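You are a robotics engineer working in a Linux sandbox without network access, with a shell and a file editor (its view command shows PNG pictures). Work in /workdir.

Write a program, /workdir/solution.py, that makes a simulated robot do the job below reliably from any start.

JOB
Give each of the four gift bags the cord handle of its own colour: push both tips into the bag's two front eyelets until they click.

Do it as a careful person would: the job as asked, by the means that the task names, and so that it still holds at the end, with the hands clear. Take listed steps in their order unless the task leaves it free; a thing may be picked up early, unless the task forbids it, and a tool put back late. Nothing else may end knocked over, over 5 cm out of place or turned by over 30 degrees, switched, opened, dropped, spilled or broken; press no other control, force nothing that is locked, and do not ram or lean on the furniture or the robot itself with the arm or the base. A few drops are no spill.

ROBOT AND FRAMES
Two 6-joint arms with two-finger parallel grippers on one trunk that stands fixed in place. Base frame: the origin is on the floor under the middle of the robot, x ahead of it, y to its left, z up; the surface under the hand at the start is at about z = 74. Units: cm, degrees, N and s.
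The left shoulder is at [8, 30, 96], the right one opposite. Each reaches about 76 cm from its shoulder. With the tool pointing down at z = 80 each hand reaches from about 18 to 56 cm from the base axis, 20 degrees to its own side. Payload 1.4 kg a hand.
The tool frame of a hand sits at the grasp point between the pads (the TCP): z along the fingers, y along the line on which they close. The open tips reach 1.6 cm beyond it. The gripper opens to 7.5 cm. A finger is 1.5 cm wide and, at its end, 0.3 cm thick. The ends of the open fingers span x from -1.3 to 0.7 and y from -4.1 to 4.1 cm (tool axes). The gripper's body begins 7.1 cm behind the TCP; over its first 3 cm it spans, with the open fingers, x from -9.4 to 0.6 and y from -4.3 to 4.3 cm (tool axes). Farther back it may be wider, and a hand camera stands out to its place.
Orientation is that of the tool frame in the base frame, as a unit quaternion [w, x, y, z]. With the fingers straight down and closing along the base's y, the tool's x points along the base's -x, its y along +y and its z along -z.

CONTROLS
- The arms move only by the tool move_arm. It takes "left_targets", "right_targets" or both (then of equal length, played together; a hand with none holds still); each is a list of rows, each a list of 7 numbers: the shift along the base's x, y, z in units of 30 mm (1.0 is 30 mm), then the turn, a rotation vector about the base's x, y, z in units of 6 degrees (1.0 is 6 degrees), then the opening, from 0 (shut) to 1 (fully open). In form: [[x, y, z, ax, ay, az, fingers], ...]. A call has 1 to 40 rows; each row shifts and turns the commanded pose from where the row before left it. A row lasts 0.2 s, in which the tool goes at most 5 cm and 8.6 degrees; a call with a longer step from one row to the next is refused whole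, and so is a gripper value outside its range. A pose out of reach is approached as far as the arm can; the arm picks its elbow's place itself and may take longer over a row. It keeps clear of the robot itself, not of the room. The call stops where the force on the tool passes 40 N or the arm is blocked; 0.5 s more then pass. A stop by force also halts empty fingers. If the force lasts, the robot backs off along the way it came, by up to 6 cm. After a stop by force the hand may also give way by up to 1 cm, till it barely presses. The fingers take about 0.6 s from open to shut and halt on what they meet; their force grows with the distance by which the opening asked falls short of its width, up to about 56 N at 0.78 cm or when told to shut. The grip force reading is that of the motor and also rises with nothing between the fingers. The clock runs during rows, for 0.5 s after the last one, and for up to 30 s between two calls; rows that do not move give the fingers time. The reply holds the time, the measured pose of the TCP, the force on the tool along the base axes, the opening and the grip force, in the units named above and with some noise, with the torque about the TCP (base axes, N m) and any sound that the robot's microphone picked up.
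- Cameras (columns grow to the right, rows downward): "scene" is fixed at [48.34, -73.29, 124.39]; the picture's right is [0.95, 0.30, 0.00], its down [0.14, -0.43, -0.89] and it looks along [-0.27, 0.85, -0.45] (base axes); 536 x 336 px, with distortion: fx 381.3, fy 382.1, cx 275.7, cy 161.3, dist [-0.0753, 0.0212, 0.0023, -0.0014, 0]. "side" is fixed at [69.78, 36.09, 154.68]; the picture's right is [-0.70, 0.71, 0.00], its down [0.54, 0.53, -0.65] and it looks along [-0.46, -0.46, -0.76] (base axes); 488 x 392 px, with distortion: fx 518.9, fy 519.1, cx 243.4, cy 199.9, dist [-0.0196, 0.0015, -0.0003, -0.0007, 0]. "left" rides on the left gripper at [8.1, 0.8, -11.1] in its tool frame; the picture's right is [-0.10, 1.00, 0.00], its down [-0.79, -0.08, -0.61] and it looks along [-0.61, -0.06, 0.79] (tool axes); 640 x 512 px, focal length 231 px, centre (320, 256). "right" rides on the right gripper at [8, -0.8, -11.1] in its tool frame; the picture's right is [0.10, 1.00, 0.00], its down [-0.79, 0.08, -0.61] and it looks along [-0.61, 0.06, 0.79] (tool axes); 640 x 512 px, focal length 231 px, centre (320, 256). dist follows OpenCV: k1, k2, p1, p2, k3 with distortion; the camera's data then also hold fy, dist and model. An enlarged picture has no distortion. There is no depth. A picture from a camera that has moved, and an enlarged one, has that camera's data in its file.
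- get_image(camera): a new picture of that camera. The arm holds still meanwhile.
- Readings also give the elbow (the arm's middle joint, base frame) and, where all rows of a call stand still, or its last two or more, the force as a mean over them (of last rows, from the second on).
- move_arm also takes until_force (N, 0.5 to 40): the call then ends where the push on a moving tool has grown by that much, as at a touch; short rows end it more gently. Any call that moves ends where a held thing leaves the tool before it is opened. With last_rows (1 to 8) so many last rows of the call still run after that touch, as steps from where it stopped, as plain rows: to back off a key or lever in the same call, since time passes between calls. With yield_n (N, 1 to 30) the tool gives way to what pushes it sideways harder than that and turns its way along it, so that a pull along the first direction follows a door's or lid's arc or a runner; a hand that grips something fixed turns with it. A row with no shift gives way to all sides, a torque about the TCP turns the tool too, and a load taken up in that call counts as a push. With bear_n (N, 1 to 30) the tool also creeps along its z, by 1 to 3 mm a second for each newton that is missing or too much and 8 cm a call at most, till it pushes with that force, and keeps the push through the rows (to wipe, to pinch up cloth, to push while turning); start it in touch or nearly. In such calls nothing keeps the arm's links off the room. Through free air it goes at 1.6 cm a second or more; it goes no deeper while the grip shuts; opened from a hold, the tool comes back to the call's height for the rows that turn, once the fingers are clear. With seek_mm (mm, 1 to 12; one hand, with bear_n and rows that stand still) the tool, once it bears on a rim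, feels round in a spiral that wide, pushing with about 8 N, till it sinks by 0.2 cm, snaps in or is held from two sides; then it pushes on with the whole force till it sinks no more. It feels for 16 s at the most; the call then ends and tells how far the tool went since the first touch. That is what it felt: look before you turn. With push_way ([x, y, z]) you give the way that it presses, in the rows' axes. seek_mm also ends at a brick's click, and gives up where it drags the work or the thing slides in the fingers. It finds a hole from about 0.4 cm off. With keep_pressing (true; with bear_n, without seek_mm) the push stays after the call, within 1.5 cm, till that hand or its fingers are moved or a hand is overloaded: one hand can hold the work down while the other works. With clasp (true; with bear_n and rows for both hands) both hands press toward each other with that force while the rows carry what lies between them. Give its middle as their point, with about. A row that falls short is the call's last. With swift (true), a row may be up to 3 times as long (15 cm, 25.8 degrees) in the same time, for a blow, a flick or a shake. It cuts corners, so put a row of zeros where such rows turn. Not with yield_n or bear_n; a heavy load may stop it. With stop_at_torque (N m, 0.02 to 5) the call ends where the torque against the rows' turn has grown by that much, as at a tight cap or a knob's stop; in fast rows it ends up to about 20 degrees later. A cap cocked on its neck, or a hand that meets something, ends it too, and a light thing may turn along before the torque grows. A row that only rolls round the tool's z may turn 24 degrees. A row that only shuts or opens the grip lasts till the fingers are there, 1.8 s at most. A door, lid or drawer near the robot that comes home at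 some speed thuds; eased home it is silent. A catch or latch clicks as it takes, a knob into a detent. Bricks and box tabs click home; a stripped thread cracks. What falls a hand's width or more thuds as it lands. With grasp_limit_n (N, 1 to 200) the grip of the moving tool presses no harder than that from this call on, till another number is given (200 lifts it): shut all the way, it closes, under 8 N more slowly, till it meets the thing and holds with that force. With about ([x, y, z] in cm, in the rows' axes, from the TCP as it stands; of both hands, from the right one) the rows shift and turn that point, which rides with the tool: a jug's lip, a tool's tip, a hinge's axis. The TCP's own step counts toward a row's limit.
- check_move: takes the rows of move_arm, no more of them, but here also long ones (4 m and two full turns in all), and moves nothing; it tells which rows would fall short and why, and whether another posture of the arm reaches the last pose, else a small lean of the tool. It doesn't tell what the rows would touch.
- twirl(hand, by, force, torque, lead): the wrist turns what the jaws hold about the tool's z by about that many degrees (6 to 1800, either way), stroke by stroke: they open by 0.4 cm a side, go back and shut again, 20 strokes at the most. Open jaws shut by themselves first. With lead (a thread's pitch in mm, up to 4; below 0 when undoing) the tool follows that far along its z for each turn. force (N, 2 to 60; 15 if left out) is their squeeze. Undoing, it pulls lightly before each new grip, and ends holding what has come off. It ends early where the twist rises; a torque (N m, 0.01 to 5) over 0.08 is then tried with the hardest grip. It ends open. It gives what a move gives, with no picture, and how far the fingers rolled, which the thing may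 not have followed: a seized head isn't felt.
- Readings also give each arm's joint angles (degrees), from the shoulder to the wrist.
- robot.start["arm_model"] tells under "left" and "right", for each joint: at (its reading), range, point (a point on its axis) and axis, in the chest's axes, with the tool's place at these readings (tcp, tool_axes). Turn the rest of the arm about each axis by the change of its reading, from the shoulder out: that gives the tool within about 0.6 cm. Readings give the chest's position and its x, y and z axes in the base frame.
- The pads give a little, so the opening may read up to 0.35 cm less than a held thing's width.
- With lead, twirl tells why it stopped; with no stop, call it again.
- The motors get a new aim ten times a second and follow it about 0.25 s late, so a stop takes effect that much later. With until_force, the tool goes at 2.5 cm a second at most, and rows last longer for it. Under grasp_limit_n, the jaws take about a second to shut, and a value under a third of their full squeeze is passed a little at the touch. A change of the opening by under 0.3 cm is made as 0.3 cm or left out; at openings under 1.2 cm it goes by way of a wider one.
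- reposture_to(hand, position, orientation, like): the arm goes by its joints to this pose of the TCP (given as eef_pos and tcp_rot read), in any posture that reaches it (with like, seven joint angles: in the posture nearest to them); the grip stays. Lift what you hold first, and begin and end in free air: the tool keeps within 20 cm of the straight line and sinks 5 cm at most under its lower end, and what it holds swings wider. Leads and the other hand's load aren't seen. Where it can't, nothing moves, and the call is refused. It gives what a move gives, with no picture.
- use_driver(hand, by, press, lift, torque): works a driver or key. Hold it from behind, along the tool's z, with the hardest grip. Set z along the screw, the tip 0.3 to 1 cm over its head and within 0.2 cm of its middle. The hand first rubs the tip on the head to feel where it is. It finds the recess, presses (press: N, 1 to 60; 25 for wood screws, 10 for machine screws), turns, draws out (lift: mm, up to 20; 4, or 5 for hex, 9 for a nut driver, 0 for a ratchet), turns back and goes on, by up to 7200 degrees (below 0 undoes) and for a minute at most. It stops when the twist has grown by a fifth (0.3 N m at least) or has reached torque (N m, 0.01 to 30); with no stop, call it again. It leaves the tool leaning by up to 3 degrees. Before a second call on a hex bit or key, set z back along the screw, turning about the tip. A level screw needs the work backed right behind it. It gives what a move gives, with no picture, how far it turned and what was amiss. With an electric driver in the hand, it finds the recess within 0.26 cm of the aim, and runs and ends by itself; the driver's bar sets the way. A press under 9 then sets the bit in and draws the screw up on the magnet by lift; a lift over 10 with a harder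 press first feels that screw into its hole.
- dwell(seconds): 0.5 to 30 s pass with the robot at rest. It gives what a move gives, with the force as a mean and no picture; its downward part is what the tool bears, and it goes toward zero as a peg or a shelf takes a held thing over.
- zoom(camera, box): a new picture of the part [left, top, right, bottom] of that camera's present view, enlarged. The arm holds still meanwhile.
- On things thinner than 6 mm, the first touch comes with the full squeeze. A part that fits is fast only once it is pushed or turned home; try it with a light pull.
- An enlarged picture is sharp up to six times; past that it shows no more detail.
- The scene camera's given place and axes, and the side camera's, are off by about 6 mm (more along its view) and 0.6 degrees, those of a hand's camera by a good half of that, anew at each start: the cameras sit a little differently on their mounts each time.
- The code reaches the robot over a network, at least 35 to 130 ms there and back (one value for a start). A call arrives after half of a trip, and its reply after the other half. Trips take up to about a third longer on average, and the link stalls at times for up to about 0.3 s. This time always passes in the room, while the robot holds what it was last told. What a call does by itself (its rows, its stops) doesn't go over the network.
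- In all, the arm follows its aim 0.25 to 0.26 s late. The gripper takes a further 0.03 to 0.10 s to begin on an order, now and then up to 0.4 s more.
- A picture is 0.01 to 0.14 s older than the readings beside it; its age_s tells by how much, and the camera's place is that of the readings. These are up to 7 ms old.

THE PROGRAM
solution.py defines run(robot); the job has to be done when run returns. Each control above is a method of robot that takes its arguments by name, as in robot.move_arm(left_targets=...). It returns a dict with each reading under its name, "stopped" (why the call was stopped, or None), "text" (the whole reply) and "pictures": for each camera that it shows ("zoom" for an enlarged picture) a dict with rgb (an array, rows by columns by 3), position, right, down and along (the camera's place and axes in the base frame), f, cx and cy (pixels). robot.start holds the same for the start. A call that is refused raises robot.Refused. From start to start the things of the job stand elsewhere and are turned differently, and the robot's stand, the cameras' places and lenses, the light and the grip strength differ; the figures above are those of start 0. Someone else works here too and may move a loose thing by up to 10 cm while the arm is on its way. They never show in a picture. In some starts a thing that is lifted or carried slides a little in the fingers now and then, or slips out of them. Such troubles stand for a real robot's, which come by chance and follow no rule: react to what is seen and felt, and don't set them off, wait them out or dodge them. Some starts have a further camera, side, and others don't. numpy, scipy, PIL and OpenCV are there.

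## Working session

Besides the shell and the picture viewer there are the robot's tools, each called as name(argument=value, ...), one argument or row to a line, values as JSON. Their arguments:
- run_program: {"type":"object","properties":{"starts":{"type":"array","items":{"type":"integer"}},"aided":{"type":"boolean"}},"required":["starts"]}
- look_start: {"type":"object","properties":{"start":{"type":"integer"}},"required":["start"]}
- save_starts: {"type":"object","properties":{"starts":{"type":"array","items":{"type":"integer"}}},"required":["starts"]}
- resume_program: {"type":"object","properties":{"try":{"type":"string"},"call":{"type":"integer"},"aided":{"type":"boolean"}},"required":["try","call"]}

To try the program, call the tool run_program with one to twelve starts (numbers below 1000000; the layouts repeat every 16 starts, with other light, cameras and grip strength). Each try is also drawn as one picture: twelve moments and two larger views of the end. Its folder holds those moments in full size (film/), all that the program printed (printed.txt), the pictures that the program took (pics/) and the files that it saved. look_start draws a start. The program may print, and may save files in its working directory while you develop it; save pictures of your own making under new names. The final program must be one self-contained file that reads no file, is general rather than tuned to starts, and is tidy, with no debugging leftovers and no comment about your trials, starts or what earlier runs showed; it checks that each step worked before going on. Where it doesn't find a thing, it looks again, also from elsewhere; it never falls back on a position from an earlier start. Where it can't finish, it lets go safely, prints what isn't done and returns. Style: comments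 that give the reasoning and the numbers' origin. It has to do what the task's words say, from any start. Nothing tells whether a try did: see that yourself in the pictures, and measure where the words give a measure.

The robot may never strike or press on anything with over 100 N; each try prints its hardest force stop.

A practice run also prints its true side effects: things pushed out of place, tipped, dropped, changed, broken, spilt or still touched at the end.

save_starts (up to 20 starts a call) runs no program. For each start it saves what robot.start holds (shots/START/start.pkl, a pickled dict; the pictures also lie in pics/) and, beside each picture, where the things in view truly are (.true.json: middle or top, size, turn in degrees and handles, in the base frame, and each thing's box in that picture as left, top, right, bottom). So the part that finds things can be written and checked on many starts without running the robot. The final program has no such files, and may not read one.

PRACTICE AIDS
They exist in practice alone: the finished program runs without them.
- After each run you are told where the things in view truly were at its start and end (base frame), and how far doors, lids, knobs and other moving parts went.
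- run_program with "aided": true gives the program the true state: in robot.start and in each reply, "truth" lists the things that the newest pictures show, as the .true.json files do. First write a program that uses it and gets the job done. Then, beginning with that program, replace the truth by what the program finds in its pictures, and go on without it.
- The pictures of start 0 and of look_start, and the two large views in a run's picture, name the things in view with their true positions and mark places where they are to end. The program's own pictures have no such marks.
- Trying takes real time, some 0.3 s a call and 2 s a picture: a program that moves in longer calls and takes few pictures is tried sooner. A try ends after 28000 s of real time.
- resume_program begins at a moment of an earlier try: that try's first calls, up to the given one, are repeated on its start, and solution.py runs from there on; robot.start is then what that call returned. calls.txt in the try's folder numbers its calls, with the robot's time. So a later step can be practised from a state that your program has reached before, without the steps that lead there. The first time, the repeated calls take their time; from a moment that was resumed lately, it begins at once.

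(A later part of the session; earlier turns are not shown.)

View /workdir/tmp/m4.png

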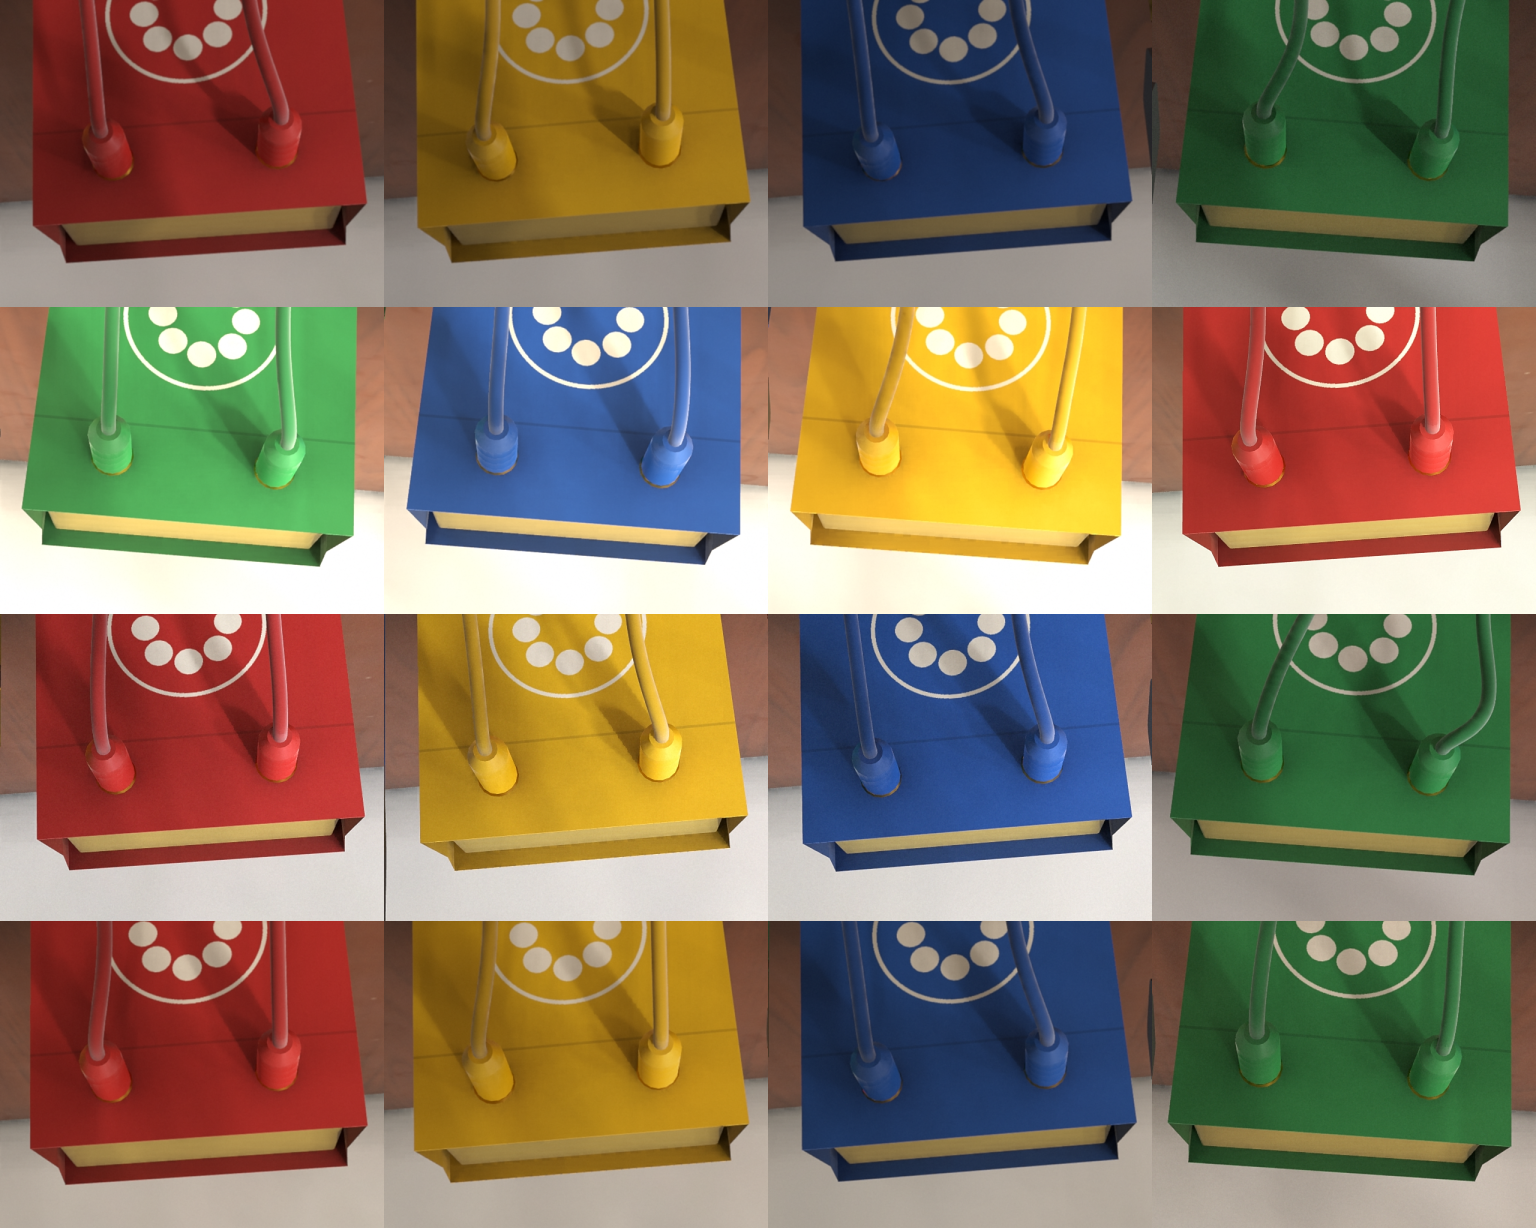

